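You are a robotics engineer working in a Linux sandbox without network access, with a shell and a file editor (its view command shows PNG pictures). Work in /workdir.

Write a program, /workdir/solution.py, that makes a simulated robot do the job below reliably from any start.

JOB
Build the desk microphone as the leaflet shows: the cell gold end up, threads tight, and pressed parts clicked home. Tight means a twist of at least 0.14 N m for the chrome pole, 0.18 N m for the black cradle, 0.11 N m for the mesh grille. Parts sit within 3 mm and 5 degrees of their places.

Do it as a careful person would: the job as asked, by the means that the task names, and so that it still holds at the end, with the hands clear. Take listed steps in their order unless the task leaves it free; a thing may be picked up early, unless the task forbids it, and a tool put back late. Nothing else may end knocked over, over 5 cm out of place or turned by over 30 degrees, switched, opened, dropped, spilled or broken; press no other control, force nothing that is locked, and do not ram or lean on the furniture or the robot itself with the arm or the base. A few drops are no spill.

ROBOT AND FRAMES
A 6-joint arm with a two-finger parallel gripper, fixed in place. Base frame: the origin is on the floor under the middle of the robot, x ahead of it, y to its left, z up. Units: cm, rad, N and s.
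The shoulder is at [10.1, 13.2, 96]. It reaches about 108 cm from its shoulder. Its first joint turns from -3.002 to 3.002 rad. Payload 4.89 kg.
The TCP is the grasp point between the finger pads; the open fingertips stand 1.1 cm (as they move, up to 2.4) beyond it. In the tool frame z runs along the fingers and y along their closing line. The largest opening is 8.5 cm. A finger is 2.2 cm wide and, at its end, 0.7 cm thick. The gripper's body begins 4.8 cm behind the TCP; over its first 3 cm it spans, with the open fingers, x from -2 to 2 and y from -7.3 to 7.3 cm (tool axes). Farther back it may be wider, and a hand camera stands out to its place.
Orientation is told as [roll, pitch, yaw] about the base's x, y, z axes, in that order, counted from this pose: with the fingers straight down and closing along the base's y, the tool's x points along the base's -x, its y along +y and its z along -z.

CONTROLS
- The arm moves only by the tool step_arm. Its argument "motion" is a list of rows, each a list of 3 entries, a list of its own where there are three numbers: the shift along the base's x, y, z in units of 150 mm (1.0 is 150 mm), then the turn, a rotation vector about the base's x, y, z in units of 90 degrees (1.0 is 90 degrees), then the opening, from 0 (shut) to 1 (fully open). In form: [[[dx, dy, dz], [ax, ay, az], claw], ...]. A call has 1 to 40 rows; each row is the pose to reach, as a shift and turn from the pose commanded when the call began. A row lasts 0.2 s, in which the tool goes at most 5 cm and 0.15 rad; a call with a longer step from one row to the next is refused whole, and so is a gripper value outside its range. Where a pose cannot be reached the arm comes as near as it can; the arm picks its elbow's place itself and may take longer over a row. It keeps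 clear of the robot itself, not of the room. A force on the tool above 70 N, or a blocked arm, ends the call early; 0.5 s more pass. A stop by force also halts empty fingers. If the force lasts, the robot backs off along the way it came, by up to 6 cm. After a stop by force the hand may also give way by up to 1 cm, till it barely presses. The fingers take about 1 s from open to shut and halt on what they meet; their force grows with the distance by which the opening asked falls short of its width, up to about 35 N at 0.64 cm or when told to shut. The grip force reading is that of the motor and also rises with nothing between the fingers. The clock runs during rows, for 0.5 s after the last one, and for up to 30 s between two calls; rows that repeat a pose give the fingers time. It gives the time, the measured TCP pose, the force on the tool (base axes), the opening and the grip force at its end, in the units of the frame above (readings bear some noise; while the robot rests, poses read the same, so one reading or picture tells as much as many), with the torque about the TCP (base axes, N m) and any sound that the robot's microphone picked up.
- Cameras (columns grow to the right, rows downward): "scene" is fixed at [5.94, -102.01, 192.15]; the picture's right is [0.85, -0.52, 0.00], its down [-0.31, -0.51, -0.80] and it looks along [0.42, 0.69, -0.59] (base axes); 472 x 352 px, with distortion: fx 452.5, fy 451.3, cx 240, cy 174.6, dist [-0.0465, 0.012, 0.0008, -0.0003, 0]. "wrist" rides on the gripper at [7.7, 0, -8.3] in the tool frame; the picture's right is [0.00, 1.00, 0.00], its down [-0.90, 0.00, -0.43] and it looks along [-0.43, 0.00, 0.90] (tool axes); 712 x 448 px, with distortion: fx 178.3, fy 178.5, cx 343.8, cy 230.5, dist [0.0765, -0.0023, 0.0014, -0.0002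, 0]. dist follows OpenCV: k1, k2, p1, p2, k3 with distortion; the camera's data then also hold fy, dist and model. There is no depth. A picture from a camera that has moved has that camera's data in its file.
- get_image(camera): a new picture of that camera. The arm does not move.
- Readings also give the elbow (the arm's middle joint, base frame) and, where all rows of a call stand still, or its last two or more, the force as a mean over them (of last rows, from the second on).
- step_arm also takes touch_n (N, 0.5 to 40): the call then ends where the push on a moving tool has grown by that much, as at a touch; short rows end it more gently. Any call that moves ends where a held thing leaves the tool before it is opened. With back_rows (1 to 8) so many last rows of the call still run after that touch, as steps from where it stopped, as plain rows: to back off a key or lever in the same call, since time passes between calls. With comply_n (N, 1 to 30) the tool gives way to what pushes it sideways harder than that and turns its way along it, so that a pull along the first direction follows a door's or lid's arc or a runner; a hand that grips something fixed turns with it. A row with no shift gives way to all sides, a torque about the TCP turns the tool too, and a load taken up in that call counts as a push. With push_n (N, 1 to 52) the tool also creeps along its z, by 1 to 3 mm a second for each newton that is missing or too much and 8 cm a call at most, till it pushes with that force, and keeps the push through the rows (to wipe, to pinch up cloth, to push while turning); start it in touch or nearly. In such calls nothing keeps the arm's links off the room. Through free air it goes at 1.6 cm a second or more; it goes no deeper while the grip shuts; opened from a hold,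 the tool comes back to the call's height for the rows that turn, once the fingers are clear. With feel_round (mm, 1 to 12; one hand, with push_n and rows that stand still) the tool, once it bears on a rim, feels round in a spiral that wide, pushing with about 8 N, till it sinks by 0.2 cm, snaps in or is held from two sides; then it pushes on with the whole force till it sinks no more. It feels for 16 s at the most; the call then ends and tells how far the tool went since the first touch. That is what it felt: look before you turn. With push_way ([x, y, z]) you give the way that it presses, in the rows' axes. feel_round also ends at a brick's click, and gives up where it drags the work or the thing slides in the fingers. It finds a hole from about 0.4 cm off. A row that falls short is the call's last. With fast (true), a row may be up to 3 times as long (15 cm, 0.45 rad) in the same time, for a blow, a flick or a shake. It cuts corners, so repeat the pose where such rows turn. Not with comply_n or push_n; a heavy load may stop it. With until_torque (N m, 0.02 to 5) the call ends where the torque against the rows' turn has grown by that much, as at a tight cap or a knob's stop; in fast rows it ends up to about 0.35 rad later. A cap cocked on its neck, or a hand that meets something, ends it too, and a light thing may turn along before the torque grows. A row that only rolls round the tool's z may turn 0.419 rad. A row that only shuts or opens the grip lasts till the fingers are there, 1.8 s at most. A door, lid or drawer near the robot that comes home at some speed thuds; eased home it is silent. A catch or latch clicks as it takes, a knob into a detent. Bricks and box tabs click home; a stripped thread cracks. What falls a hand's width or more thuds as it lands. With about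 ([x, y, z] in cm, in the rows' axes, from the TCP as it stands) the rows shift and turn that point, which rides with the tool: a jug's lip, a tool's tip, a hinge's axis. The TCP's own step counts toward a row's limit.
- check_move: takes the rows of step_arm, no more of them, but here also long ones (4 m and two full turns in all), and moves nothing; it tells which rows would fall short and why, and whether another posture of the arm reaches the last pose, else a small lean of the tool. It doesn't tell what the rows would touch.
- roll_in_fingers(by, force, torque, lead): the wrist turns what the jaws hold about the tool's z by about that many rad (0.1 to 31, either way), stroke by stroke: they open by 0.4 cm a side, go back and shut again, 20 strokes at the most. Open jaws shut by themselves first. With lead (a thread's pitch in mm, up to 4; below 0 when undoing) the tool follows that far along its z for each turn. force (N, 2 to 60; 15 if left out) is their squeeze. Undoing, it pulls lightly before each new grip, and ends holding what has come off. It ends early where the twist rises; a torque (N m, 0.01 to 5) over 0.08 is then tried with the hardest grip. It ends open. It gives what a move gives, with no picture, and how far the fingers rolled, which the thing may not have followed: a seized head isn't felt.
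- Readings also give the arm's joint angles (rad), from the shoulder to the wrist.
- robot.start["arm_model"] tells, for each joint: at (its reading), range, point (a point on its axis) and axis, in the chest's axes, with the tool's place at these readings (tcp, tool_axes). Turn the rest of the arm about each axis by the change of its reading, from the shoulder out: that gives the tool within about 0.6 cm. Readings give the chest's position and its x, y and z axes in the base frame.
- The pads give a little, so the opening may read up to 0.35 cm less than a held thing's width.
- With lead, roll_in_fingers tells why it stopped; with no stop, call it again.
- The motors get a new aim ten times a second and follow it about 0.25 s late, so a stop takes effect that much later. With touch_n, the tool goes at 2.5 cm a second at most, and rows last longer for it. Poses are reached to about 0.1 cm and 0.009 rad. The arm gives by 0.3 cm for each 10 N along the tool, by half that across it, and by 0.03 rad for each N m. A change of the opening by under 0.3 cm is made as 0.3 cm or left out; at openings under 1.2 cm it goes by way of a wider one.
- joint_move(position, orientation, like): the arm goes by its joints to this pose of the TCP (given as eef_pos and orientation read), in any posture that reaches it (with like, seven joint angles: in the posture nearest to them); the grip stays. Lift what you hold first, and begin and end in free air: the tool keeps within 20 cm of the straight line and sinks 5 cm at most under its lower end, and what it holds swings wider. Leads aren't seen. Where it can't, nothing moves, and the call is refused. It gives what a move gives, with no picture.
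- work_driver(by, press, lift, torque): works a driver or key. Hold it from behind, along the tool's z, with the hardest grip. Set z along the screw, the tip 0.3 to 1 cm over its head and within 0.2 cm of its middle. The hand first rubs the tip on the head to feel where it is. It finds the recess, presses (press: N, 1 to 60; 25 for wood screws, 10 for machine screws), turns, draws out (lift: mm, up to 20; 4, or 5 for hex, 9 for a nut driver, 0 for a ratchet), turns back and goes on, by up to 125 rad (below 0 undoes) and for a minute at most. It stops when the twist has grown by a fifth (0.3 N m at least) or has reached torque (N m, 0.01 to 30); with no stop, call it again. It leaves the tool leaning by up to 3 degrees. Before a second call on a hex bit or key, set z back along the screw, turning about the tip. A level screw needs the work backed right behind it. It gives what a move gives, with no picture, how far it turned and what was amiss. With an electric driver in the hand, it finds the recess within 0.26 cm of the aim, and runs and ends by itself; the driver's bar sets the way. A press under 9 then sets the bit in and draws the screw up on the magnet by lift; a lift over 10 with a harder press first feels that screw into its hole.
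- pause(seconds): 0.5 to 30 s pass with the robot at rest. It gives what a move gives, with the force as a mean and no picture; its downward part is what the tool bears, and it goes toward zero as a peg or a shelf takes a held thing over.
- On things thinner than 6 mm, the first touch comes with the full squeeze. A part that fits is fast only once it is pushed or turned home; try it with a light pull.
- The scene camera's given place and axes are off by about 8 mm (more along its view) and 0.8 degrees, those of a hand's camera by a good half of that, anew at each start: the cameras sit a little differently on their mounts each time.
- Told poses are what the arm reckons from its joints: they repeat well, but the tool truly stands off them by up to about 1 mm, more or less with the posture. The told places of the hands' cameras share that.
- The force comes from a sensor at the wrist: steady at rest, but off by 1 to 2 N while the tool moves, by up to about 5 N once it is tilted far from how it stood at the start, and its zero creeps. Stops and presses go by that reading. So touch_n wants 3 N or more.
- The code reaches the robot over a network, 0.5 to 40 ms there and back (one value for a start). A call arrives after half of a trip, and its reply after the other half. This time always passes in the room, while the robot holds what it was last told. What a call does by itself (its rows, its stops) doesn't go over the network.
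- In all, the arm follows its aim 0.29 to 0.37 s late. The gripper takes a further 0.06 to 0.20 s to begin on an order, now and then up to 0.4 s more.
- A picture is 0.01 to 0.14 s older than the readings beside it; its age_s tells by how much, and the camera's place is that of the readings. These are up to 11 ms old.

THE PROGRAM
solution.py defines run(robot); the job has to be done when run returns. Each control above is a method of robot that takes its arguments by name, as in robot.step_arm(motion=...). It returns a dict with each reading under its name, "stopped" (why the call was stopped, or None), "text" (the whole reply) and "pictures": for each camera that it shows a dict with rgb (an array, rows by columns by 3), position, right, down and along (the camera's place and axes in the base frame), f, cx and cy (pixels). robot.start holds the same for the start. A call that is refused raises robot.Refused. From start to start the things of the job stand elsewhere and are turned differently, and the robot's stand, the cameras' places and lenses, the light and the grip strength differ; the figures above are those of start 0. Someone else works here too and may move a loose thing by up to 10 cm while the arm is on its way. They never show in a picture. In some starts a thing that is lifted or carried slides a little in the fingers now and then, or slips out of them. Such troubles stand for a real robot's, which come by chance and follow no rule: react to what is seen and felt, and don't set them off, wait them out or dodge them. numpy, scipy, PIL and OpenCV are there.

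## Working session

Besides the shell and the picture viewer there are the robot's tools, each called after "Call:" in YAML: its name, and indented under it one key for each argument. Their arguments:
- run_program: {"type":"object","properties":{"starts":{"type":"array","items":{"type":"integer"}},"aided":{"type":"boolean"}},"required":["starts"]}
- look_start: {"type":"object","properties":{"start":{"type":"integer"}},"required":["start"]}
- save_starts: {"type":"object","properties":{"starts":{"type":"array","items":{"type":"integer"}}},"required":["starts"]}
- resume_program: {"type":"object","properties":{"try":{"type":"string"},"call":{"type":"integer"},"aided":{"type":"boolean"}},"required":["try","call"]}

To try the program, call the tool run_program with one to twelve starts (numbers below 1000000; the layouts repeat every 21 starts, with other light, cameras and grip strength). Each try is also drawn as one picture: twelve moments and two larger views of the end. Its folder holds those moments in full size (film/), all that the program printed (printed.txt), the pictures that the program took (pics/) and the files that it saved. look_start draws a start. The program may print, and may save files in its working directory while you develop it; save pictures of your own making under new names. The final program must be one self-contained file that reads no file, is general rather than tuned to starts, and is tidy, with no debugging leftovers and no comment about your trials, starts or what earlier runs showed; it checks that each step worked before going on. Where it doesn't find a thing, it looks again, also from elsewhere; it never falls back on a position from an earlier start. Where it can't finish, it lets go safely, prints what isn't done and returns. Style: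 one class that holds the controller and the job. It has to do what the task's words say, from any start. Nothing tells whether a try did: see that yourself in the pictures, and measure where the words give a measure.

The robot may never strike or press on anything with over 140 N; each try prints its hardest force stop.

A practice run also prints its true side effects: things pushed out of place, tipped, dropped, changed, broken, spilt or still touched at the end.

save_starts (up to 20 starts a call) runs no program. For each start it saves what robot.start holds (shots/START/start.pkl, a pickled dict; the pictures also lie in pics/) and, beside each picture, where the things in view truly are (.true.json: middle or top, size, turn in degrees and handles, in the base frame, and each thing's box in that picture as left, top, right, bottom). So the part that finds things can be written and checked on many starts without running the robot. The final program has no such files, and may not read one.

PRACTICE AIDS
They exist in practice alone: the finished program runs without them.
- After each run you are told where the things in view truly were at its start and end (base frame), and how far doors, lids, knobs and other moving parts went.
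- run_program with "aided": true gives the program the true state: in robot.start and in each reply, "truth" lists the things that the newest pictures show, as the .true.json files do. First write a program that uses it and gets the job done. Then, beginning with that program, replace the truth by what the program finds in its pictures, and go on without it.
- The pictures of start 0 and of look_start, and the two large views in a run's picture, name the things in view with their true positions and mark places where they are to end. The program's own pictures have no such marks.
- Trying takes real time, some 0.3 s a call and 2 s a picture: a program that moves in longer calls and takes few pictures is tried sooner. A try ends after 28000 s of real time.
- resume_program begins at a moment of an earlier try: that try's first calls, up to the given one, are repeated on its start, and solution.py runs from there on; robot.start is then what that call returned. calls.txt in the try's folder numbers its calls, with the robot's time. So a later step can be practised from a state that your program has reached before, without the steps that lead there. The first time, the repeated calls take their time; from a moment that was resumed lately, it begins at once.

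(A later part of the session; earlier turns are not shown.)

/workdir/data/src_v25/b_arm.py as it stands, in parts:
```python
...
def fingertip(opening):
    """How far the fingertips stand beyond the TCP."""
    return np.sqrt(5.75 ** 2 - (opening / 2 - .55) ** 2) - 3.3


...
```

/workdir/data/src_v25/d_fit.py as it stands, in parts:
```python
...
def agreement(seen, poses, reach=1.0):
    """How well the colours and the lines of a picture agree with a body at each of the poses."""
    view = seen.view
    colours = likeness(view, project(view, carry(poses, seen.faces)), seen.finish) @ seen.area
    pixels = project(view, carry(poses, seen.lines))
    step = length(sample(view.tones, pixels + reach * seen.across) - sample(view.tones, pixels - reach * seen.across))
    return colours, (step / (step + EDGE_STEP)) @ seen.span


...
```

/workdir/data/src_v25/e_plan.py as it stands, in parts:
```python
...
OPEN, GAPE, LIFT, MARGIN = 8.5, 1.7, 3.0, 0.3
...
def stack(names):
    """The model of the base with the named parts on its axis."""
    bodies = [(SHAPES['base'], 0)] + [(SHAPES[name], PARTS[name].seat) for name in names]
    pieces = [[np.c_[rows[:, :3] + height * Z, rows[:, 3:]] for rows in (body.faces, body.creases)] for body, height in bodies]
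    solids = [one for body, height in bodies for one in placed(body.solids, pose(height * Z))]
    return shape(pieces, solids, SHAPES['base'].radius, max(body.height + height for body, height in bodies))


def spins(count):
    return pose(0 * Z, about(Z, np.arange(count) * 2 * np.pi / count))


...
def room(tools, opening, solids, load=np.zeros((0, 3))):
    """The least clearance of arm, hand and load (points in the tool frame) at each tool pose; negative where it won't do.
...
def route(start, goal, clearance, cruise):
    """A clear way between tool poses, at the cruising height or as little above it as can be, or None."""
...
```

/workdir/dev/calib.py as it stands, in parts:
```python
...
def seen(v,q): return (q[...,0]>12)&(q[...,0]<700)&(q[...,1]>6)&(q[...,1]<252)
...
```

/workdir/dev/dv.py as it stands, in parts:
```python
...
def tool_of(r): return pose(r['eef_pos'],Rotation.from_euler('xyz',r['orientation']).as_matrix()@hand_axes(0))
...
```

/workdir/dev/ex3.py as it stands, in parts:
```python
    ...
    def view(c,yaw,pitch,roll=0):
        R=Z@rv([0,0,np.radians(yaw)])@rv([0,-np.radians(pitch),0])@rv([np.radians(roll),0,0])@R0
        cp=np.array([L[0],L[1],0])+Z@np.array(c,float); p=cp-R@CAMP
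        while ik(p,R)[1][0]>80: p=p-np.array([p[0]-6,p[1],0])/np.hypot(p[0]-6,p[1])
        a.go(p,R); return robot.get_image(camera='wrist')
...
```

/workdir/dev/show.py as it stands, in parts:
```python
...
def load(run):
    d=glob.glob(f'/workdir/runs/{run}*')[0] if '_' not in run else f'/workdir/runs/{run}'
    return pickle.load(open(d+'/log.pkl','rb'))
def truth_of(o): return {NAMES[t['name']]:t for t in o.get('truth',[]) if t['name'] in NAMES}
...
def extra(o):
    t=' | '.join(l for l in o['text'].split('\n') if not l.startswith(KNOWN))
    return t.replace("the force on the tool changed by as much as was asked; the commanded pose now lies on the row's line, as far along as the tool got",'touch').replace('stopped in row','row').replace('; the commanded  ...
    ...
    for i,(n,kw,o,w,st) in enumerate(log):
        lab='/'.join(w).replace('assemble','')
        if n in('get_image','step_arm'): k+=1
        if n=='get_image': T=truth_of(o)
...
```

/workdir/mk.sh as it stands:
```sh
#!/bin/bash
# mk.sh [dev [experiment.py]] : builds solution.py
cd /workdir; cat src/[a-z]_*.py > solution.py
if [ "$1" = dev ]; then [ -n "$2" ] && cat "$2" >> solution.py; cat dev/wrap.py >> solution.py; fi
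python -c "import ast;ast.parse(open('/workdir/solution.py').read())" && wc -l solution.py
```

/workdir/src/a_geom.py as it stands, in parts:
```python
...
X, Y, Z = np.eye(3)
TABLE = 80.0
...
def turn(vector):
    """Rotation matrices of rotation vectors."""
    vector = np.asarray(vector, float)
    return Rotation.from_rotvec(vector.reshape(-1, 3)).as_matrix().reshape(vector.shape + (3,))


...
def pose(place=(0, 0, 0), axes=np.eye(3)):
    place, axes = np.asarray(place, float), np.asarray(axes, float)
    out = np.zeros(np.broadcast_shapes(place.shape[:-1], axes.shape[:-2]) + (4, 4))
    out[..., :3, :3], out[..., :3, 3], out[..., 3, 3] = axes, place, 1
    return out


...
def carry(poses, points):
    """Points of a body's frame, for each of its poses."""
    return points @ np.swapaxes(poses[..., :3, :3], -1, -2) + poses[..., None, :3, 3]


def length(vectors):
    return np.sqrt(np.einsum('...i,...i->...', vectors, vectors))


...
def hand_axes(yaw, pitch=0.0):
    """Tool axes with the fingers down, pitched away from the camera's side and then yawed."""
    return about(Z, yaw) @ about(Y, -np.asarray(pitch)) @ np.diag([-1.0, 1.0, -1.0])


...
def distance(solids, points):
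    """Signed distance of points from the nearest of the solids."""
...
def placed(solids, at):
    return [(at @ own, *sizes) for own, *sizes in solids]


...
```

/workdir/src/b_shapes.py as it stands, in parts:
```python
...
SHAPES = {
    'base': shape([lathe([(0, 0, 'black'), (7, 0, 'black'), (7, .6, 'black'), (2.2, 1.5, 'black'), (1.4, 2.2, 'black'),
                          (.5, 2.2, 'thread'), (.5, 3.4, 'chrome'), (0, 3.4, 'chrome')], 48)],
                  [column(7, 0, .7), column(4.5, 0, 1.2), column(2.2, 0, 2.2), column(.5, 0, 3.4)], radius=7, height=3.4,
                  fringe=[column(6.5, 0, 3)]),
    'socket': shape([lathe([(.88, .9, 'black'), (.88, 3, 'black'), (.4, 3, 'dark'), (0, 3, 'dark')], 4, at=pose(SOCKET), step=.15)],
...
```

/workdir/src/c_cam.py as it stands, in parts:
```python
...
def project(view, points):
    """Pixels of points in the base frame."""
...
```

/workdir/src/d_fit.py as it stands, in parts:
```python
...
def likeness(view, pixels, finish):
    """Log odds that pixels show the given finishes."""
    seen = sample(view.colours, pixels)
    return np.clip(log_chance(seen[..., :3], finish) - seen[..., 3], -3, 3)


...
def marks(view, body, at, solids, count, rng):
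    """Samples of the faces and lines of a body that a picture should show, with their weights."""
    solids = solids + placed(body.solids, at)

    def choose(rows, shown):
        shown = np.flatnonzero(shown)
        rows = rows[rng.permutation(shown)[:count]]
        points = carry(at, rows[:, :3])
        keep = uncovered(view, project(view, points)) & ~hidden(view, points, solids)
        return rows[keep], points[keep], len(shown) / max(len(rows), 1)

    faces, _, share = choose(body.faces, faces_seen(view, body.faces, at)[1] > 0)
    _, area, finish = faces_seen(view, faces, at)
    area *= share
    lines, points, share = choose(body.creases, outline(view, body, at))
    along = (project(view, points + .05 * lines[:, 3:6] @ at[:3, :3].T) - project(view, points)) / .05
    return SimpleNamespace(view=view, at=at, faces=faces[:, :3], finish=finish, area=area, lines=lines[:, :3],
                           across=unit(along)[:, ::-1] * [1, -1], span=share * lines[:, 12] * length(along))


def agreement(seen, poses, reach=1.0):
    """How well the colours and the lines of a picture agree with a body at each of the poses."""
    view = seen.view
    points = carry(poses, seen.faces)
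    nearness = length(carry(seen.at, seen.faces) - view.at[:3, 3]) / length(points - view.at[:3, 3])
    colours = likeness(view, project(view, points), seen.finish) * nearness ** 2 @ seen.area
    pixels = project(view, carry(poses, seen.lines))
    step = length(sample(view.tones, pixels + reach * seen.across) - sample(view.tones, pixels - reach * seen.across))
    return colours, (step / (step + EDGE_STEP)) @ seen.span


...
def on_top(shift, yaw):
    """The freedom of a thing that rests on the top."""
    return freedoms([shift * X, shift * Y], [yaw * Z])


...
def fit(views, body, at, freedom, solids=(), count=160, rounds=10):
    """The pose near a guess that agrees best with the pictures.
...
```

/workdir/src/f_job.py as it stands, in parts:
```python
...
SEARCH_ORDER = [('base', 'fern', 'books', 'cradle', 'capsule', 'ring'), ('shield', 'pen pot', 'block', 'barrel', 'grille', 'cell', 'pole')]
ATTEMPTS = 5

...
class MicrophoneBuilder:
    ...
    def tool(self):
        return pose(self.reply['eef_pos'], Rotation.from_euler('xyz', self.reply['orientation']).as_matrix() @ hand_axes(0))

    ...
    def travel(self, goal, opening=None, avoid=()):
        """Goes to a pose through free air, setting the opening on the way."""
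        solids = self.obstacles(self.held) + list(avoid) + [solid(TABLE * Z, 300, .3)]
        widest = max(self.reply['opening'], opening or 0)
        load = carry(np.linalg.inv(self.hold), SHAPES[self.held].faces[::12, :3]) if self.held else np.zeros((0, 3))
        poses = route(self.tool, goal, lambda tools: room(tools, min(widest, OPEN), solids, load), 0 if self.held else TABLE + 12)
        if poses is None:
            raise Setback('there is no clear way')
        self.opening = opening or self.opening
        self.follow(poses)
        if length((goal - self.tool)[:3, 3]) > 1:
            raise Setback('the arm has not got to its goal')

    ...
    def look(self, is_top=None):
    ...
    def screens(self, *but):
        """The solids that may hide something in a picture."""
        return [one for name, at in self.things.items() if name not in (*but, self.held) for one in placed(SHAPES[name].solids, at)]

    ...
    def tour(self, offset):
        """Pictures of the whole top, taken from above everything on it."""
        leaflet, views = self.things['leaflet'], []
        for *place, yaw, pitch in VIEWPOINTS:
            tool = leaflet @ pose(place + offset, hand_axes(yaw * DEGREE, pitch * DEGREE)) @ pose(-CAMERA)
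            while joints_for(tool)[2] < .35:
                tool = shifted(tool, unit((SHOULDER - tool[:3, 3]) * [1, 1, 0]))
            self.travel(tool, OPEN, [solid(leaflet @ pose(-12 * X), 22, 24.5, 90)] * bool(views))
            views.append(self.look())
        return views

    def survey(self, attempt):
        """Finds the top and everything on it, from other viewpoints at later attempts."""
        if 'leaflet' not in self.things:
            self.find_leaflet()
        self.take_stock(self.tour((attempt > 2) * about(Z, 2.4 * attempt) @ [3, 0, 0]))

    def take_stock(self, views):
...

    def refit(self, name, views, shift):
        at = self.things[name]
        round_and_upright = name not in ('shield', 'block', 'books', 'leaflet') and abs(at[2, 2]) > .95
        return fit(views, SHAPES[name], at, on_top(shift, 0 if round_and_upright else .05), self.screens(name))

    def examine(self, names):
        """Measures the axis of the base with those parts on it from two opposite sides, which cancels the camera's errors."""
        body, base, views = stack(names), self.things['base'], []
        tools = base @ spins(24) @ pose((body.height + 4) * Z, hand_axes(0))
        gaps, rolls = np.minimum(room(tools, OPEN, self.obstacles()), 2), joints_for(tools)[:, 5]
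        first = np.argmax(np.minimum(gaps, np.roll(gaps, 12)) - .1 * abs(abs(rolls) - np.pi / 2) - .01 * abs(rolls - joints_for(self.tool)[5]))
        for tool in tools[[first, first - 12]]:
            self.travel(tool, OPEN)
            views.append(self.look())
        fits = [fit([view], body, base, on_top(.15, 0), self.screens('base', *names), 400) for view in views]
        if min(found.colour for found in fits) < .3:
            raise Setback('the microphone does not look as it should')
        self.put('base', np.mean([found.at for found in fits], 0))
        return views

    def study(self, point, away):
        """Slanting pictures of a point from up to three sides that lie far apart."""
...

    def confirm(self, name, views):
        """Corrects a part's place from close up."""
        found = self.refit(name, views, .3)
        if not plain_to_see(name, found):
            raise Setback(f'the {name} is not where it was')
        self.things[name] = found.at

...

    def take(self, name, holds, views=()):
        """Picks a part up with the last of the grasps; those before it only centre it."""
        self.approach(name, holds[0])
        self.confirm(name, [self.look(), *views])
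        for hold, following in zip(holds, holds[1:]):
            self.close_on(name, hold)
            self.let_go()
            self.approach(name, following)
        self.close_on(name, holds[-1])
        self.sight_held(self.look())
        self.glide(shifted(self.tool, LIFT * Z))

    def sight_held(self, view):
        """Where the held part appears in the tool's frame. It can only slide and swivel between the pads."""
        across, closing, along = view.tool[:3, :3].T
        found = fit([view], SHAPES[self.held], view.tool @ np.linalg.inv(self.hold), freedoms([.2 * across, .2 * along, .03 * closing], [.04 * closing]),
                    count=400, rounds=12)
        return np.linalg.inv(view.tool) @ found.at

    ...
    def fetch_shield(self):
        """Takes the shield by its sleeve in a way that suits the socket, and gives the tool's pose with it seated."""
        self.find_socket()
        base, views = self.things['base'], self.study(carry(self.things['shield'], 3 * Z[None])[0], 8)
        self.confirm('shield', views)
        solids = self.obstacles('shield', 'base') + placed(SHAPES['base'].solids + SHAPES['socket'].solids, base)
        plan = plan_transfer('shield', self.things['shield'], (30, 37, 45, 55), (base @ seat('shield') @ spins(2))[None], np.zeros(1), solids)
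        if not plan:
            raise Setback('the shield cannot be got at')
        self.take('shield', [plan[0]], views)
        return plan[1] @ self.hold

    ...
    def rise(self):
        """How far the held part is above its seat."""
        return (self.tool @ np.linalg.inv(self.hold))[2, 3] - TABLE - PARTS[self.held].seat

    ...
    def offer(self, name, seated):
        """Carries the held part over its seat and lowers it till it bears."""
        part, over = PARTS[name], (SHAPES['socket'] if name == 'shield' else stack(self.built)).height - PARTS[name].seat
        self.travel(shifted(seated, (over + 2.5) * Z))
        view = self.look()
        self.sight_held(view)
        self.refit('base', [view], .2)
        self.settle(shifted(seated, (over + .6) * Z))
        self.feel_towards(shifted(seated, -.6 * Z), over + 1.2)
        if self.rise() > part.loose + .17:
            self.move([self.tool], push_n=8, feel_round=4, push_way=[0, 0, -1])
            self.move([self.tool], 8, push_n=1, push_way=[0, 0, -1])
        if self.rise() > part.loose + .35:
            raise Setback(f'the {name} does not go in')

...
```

```bash
cd /workdir/dev; cat > slides.py <<'E'
"""slides.py RUN... : true in-hand motion of held parts, and things moved by themselves"""
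from show import *
for run in [os.path.basename(d) for a in sys.argv[1:] for d in sorted(glob.glob(f'/workdir/runs/{a}*'))]:
    log=load(run); k=0; prev={}; ref=None; last=None; carried=0
    for n,kw,o,w,st in log:
        if n not in('get_image','step_arm'): continue
        k+=1
        if n!='step_arm': continue
        T=truth_of(o); tool=tool_of(o); held=st.get('held'); lab='/'.join(w).replace('assemble','')[-34:]
        for nm,t in T.items():
            c=np.array(t['centre'])
            if nm in prev and nm!=held and length(c-prev[nm][0])>.4 and not (nm in st['built']):
                print(run,k,lab,'MOVED',nm,prev[nm][0],c,'tilt',prev[nm][1],t['tilt'],'tcp',tool[:3,3],extra(o))
        if held and held in T and last is not None and held in prev and 'screw' not in lab and 'press' not in lab:
            a=(prev[held][0]-last[:3,3])@last[:3,:3]; b=(np.array(T[held]['centre'])-tool[:3,3])@tool[:3,:3]
            if length(b-a)>.17: print(run,k,lab,held,'slid',np.round(10*(b-a),1),'gravity',np.round(-tool[2,:3],1),'tilt',prev[held][1],T[held]['tilt'],'w',o['opening'],extra(o))
        prev.update({nm:(np.array(t['centre']),t['tilt']) for nm,t in T.items()}); last=tool
E
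python slides.py 022 023 024 025 | cut -c1-220
```

```text
022_start4 34 (pole)/fetch/set_down/travel pole slid [-1.4 -0.3 -1. ] gravity [-0.8 -0.   0.6] tilt 90 11 w 2.2 
023_start4 34 (pole)/fetch/set_down/travel pole slid [-134.3  -14.4    1.9] gravity [-0.9 -0.   0.4] tilt 90 94 w 0.0 row 22: the held thing left the tool
024_start4 32 (pole)/fetch/set_down/travel pole slid [-1.3  0.6 -1.3] gravity [-0.8  0.   0.6] tilt 90 11 w 2.2 
024_start4 33 (pole)/fetch/set_down/travel pole slid [-28.9   0.1  17.4] gravity [-0.9 -0.   0.4] tilt 11 0 w 0.91 
025_start4 54 (pole)/offer/travel pole slid [ 0.1  1.6 -0.8] gravity [0. 0. 1.] tilt 0 1 w 2.2 
025_start4 155 (cradle)/offer/travel cradle slid [ 1.6  1.9 -6.3] gravity [-0. -0.  1.] tilt 1 3 w 4.77 
025_start4 313 (grille)/fetch/set_down/travel grille slid [-1.  1. -1.] gravity [-0.9  0.   0.4] tilt 90 1 w 4.16 
025_start4 336 (grille)/offer/travel grille slid [-0.4  0.7  2.4] gravity [ 0. -0.  1.] tilt 0 1 w 4.16 
025_start4 413 (shield)/offer/travel shield slid [0.3 1.6 2.4] gravity [0.6 0.  0.8] tilt 0 1 w 1.56 
025_start4 472 /fetch_shield/take/approach/travel MOVED shield [ 78.7 -16.2  92.1] [ 11.6 -83.6   0.6] tilt 0 91 tcp [ 67.6  -13.23 126.25] heard: thud, thud, thud
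```

```bash
cd /workdir/dev; python show.py 025_start4 "cradle" | sed -n 12,32p | cut -c1-200; cat > t21.py <<'E'
from show import *
log=load(sys.argv[1])
k=0
for n,kw,o,w,st in log:
    if n in('get_image','step_arm'): k+=1
    if n=='step_arm':
        if k in eval(sys.argv[2]):
            t0=tool_of(last); rows=kw['motion']
            P=np.array([pose(t0[:3,3]+15*np.array(r[0]),turn(np.array(r[1])*np.pi/2)@t0[:3,:3]) for r in rows])
            nm=st['held']; pts=carry(P@np.linalg.inv(st['hold']),SHAPES[nm].faces[:,:3])
            print(k,P[:,:3,3].T)
            for other,at in st['things'].items():
                if other!=nm:
                    d=distance(placed(SHAPES[other].bulk,at),pts).min(1)
                    if d.min()<3: print(other,d)
            print('low',pts[...,2].min(1)); print(np.linalg.inv(st['hold']), truth_of(o)[nm])
        last=o
E
python t21.py 025_start4 "[154,155]"; python t21.py 024_start4 "[33]"
```

```text
149 (cradle)/fetch/take/close_on/settle/glide 4  t388 [88.44 33.47 87.35] q6 1.18 F [0.8, -0.2, 0.5] Tz 0.0 w 6.52 
150 (cradle)/fetch/take/close_on/feel_towards 16 touch_n=4 t392 [88.46 33.42 83.48] q6 1.17 F [0.3, -0.2, 0.6] Tz 0.0 w 6.52 
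151 (cradle)/fetch/take/close_on/grip 1  t394 [88.46 33.42 83.5 ] q6 1.17 F [0.4, -0.2, 0.8] Tz 0.0 w 4.77 
152 (cradle)/fetch/take/sight_held FIT cradle moved [ 0.4 -1.8 -1.5] 1.4deg err [-0.  -1.6 -1.5] tilt 1 col 2.90 lin 0.41 area 4380
153 (cradle)/fetch/take/glide 6  t396 [88.46 33.44 86.48] q6 1.17 F [0.4, -0.5, -0.3] Tz -0.02 w 4.77 
154 (cradle)/offer/travel 23  t402 [81.74 23.3  96.31] q6 -0.76 F [0.3, -0.2, -0.2] Tz -0.01 w 4.77 
155 (cradle)/offer/travel 22  t407 [84.62 16.65 96.08] q6 -2.79 F [0.0, -0.4, -0.1] Tz -0.01 w 4.77 
156 (cradle)/offer/sight_held FIT cradle moved [-0.4 -0.4  5.4] 4.1deg err [-2.1  1.  -0.8] tilt 3 col 2.85 lin 0.38 area 4695
156 (cradle)/offer/refit FIT base moved [-0.8  0.8  0. ] 0.0deg err [-0.9  1.8  0. ] tilt 0 col 2.77 lin 0.40 area 6485
157 (cradle)/offer/settle/glide 5  t408 [84.74 16.74 94.2 ] q6 -2.80 F [0.2, -0.7, 0.2] Tz 0.01 w 4.77 
158 (cradle)/offer/settle/glide 4  t410 [84.67 16.69 94.18] q6 -2.80 F [0.3, -0.1, 0.2] Tz 0.0 w 4.77 
159 (cradle)/offer/feel_towards 19 touch_n=4 t413 [84.59 16.72 92.56] q6 -2.79 F [-3.6, -0.7, 0.5] Tz 0.01 w 4.77 row 14: touch
160 (cradle)/screw/roll 29 push_n=6 until_torque=0.24 t420 [84.76 16.76 92.53] q6 -0.91 F [2.4, 1.1, 6.0] Tz 0.04 w 4.77 
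161 (cradle)/screw/roll 29 push_n=6 until_torque=0.24 t426 [84.8  16.56 92.49] q6 0.97 F [2.4, -3.8, 5.6] Tz 0.02 w 4.77 
162 (cradle)/screw/roll 28 push_n=6 until_torque=0.24 t432 [84.58 16.63 92.46] q6 2.79 F [-2.3, -2.6, 4.3] Tz 0.05 w 4.77 
163 (cradle)/screw/grip 1  t434 [84.58 16.63 92.46] q6 2.79 F [0.7, -0.4, 0.1] Tz 0.0 w 6.52 
164 (cradle)/screw/roll 8  t436 [84.69 16.74 92.26] q6 0.70 F [-0.1, -0.5, 0.1] Tz -0.01 w 6.52 
165 (cradle)/screw/roll 7  t438 [84.72 16.74 92.27] q6 -1.04 F [0.5, -0.3, 0.4] Tz -0.02 w 6.52 
166 (cradle)/screw/roll 7  t441 [84.71 16.74 92.24] q6 -2.79 F [0.3, -0.1, 0.4] Tz -0.01 w 6.52 
167 (cradle)/screw/settle/glide 4  t442 [84.62 16.64 92.42] q6 -2.80 F [0.2, -0.5, -0.1] Tz 0.0 w 6.52 
168 (cradle)/screw/settle/glide 4  t444 [84.7  16.72 92.52] q6 -2.80 F [0.2, -0.4, 0.2] Tz -0.01 w 6.52 
154 [[87.56 86.55 85.44 84.22 82.9  82.87 82.83 82.79 82.73 82.68 82.61 82.54 82.46 82.37 82.28 82.18 82.07 81.96 81.84 81.71 81.71 81.71 81.71]
 [33.03 32.6  32.14 31.67 31.19 30.65 30.12 29.59 29.06 28.53 28.   27.48 26.95 26.43 25.91 25.39 24.87 24.35 23.84 23.32 23.32 23.32 23.32]
 [88.53 90.52 92.45 94.31 96.1  96.12 96.15 96.17 96.19 96.21 96.23 96.24 96.25 96.27 96.28 96.28 96.29 96.3  96.3  96.3  96.3  96.3  96.3 ]]
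low [85.03 87.02 88.95 90.81 92.6  92.62 92.65 92.67 92.69 92.71 92.72 92.74 92.75 92.76 92.77 92.78 92.79 92.79 92.79 92.8  92.8  92.8  92.8 ]
[[-1.   -0.    0.   -0.01]
 [-0.    1.    0.   -0.01]
 [-0.    0.   -1.    3.5 ]
 [ 0.    0.    0.    1.  ]] {'name': 'black cradle', 'centre': [81.8, 23.2, 94.9], 'size': [4.8, 4.8, 4.2], 'yaw': 99.0, 'tilt': 1, 'foot_top_z': [92.8, 97.1]}
155 [[81.58 81.44 81.29 81.14 80.98 80.82 80.64 80.47 80.28 80.09 79.89 79.69 79.48 79.26 79.04 78.81 80.91 82.87 84.68 84.68 84.68 84.68]
 [22.81 22.3  21.8  21.29 20.79 20.29 19.8  19.3  18.81 18.33 17.84 17.36 16.88 16.4  15.93 15.46 15.86 16.28 16.71 16.71 16.71 16.71]
 [96.3  96.3  96.3  96.29 96.29 96.28 96.27 96.26 96.24 96.23 96.21 96.19 96.17 96.15 96.13 96.1  96.18 96.18 96.1  96.1  96.1  96.1 ]]
pole [5.83 5.57 5.29 5.01 4.78 4.58 4.43 4.32 4.26 4.24 4.27 4.35 4.47 4.63 4.83 5.07 3.51 2.61 2.5  2.5  2.5  2.5 ]
low [92.8  92.8  92.79 92.79 92.78 92.77 92.76 92.75 92.74 92.72 92.71 92.69 92.67 92.65 92.63 92.6  92.68 92.68 92.6  92.6  92.6  92.6 ]
[[-1.   -0.    0.   -0.01]
 [-0.    1.    0.   -0.01]
 [-0.    0.   -1.    3.5 ]
 [ 0.    0.    0.    1.  ]] {'name': 'black cradle', 'centre': [84.8, 16.5, 95.3], 'size': [4.8, 4.8, 4.2], 'yaw': -148.0, 'tilt': 3, 'foot_top_z': [93.0, 97.6]}
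33 [[ 90.61  91.01  91.16  91.23  91.23  91.15  91.01  91.01  91.01  91.01]
 [-10.54 -12.75 -12.84 -12.89 -12.89 -12.84 -12.75 -12.75 -12.75 -12.75]
 [ 98.24  99.53  97.11  94.7   92.29  89.9   87.53  87.53  87.53  87.53]]
low [93.47 95.   92.58 90.17 87.77 85.38 83.   83.   83.   83.  ]
[[ 0.42 -0.01  0.91 -3.3 ]
 [-0.   -1.   -0.01  0.03]
 [ 0.91  0.   -0.42  3.63]
 [ 0.    0.    0.    1.  ]] {'name': 'chrome pole', 'centre': [91.9, -10.9, 83.9], 'size': [2.2, 2.2, 7.9], 'yaw': -102.0, 'tilt': 0, 'foot_top_z': [80.0, 87.9]}
```

```bash
cd /workdir; python - <<'E'
def sub(f,a,b,n=1):
    s=open(f).read(); assert s.count(a)>=1,(f,a); open(f,'w').write(s.replace(a,b))
f='src/d_fit.py'
sub(f,"at=at, faces=faces[:, :3]","faces=faces[:, :3]")
sub(f,'''    points = carry(poses, seen.faces)
    nearness = length(carry(seen.at, seen.faces) - view.at[:3, 3]) / length(points - view.at[:3, 3])
    colours = likeness(view, project(view, points), seen.finish) * nearness ** 2 @ seen.area
''','''    colours = likeness(view, project(view, carry(poses, seen.faces)), seen.finish) @ seen.area
''')
f='src/b_arm.py'
s=open(f).read()
s+='''

def jaw_space(opening):
    """Points in the tool frame that fill the space which the fingers sweep as they shut."""
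    points = np.mgrid[-1.1:1.2:2.2, -1:1.1:.25, 0:7].reshape(3, -1).T
    side = points[:, 1] * (opening / 2 + .7)
    return np.c_[points[:, 0], side, fingertip(2 * np.maximum(abs(side) - .7, 0)) - points[:, 2]]
'''
open(f,'w').write(s)
f='src/f_job.py'
sub(f,'''        widest = max(self.reply['opening'], opening or 0)
        load = carry(np.linalg.inv(self.hold), SHAPES[self.held].faces[::12, :3]) if self.held else np.zeros((0, 3))
        poses = route(self.tool, goal, lambda tools: room(tools, min(widest, OPEN), solids, load), 0 if self.held else TABLE + 12)
''','''        widest = min(max(self.reply['opening'], opening or 0), OPEN)
        load = carry(np.linalg.inv(self.hold), SHAPES[self.held].faces[::12, :3]) if self.held else jaw_space(widest)
        poses = route(self.tool, goal, lambda tools: room(tools, widest, solids, load), 0 if self.held else TABLE + 12)
''')
sub(f,'''    def examine(self, names):
        """Measures the axis of the base with those parts on it from two opposite sides, which cancels the camera's errors."""
        body, base, views = stack(names), self.things['base'], []
        tools = base @ spins(24) @ pose((body.height + 4) * Z, hand_axes(0))
''','''    def look_down(self, at, height):
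        """Pictures of a standing thing from two opposite sides, which cancels the camera's errors."""
        tools, views = at @ spins(24) @ pose((height + 4) * Z, hand_axes(0)), []
''')
sub(f,'''            views.append(self.look())
        fits = [fit([view], body, base, on_top(.15, 0), self.screens('base', *names), 400) for view in views]
''','''            views.append(self.look())
        return views

    def examine(self, names):
        """Measures the axis of the base with those parts on it."""
        body, base = stack(names), self.things['base']
        views = self.look_down(base, body.height)
        fits = [fit([view], body, base, on_top(.15, 0), self.screens('base', *names), 400) for view in views]
''')
sub(f,'''    def confirm(self, name, views):
        """Corrects a part's place from close up."""
        found = self.refit(name, views, .3)
''','''    def confirm(self, name, views, yaw=.05):
        """Corrects a part's place from close up."""
        found = self.refit(name, views, .3, yaw)
''')
sub(f,'''    def refit(self, name, views, shift):''','''    def refit(self, name, views, shift, yaw=.05):''')
sub(f,"0 if round_and_upright else .05)","0 if round_and_upright else yaw)")
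sub(f,'''    def take(self, name, holds, views=()):''','''    def take(self, name, holds):''')
sub(f,"self.confirm(name, [self.look(), *views])","self.confirm(name, [self.look()], .05 * (name != 'shield'))")
sub(f,"        self.sight_held(self.look())\n","        self.look()\n")
sub(f,"        self.sight_held(view)\n","")
sub(f,'''        base, views = self.things['base'], self.study(carry(self.things['shield'], 3 * Z[None])[0], 8)
        self.confirm('shield', views)
''','''        base = self.things['base']
        self.confirm('shield', self.look_down(self.things['shield'], SHAPES['shield'].height))
''')
sub(f,"self.take('shield', [plan[0]], views)","self.take('shield', [plan[0]])")
sub(f,"if self.rise() > part.loose + .35:","if self.rise() > part.loose + .9:")
sub(f,"ATTEMPTS = 5","ATTEMPTS = 3")
E
./mk.sh dev
```

```text
1312 solution.py
```

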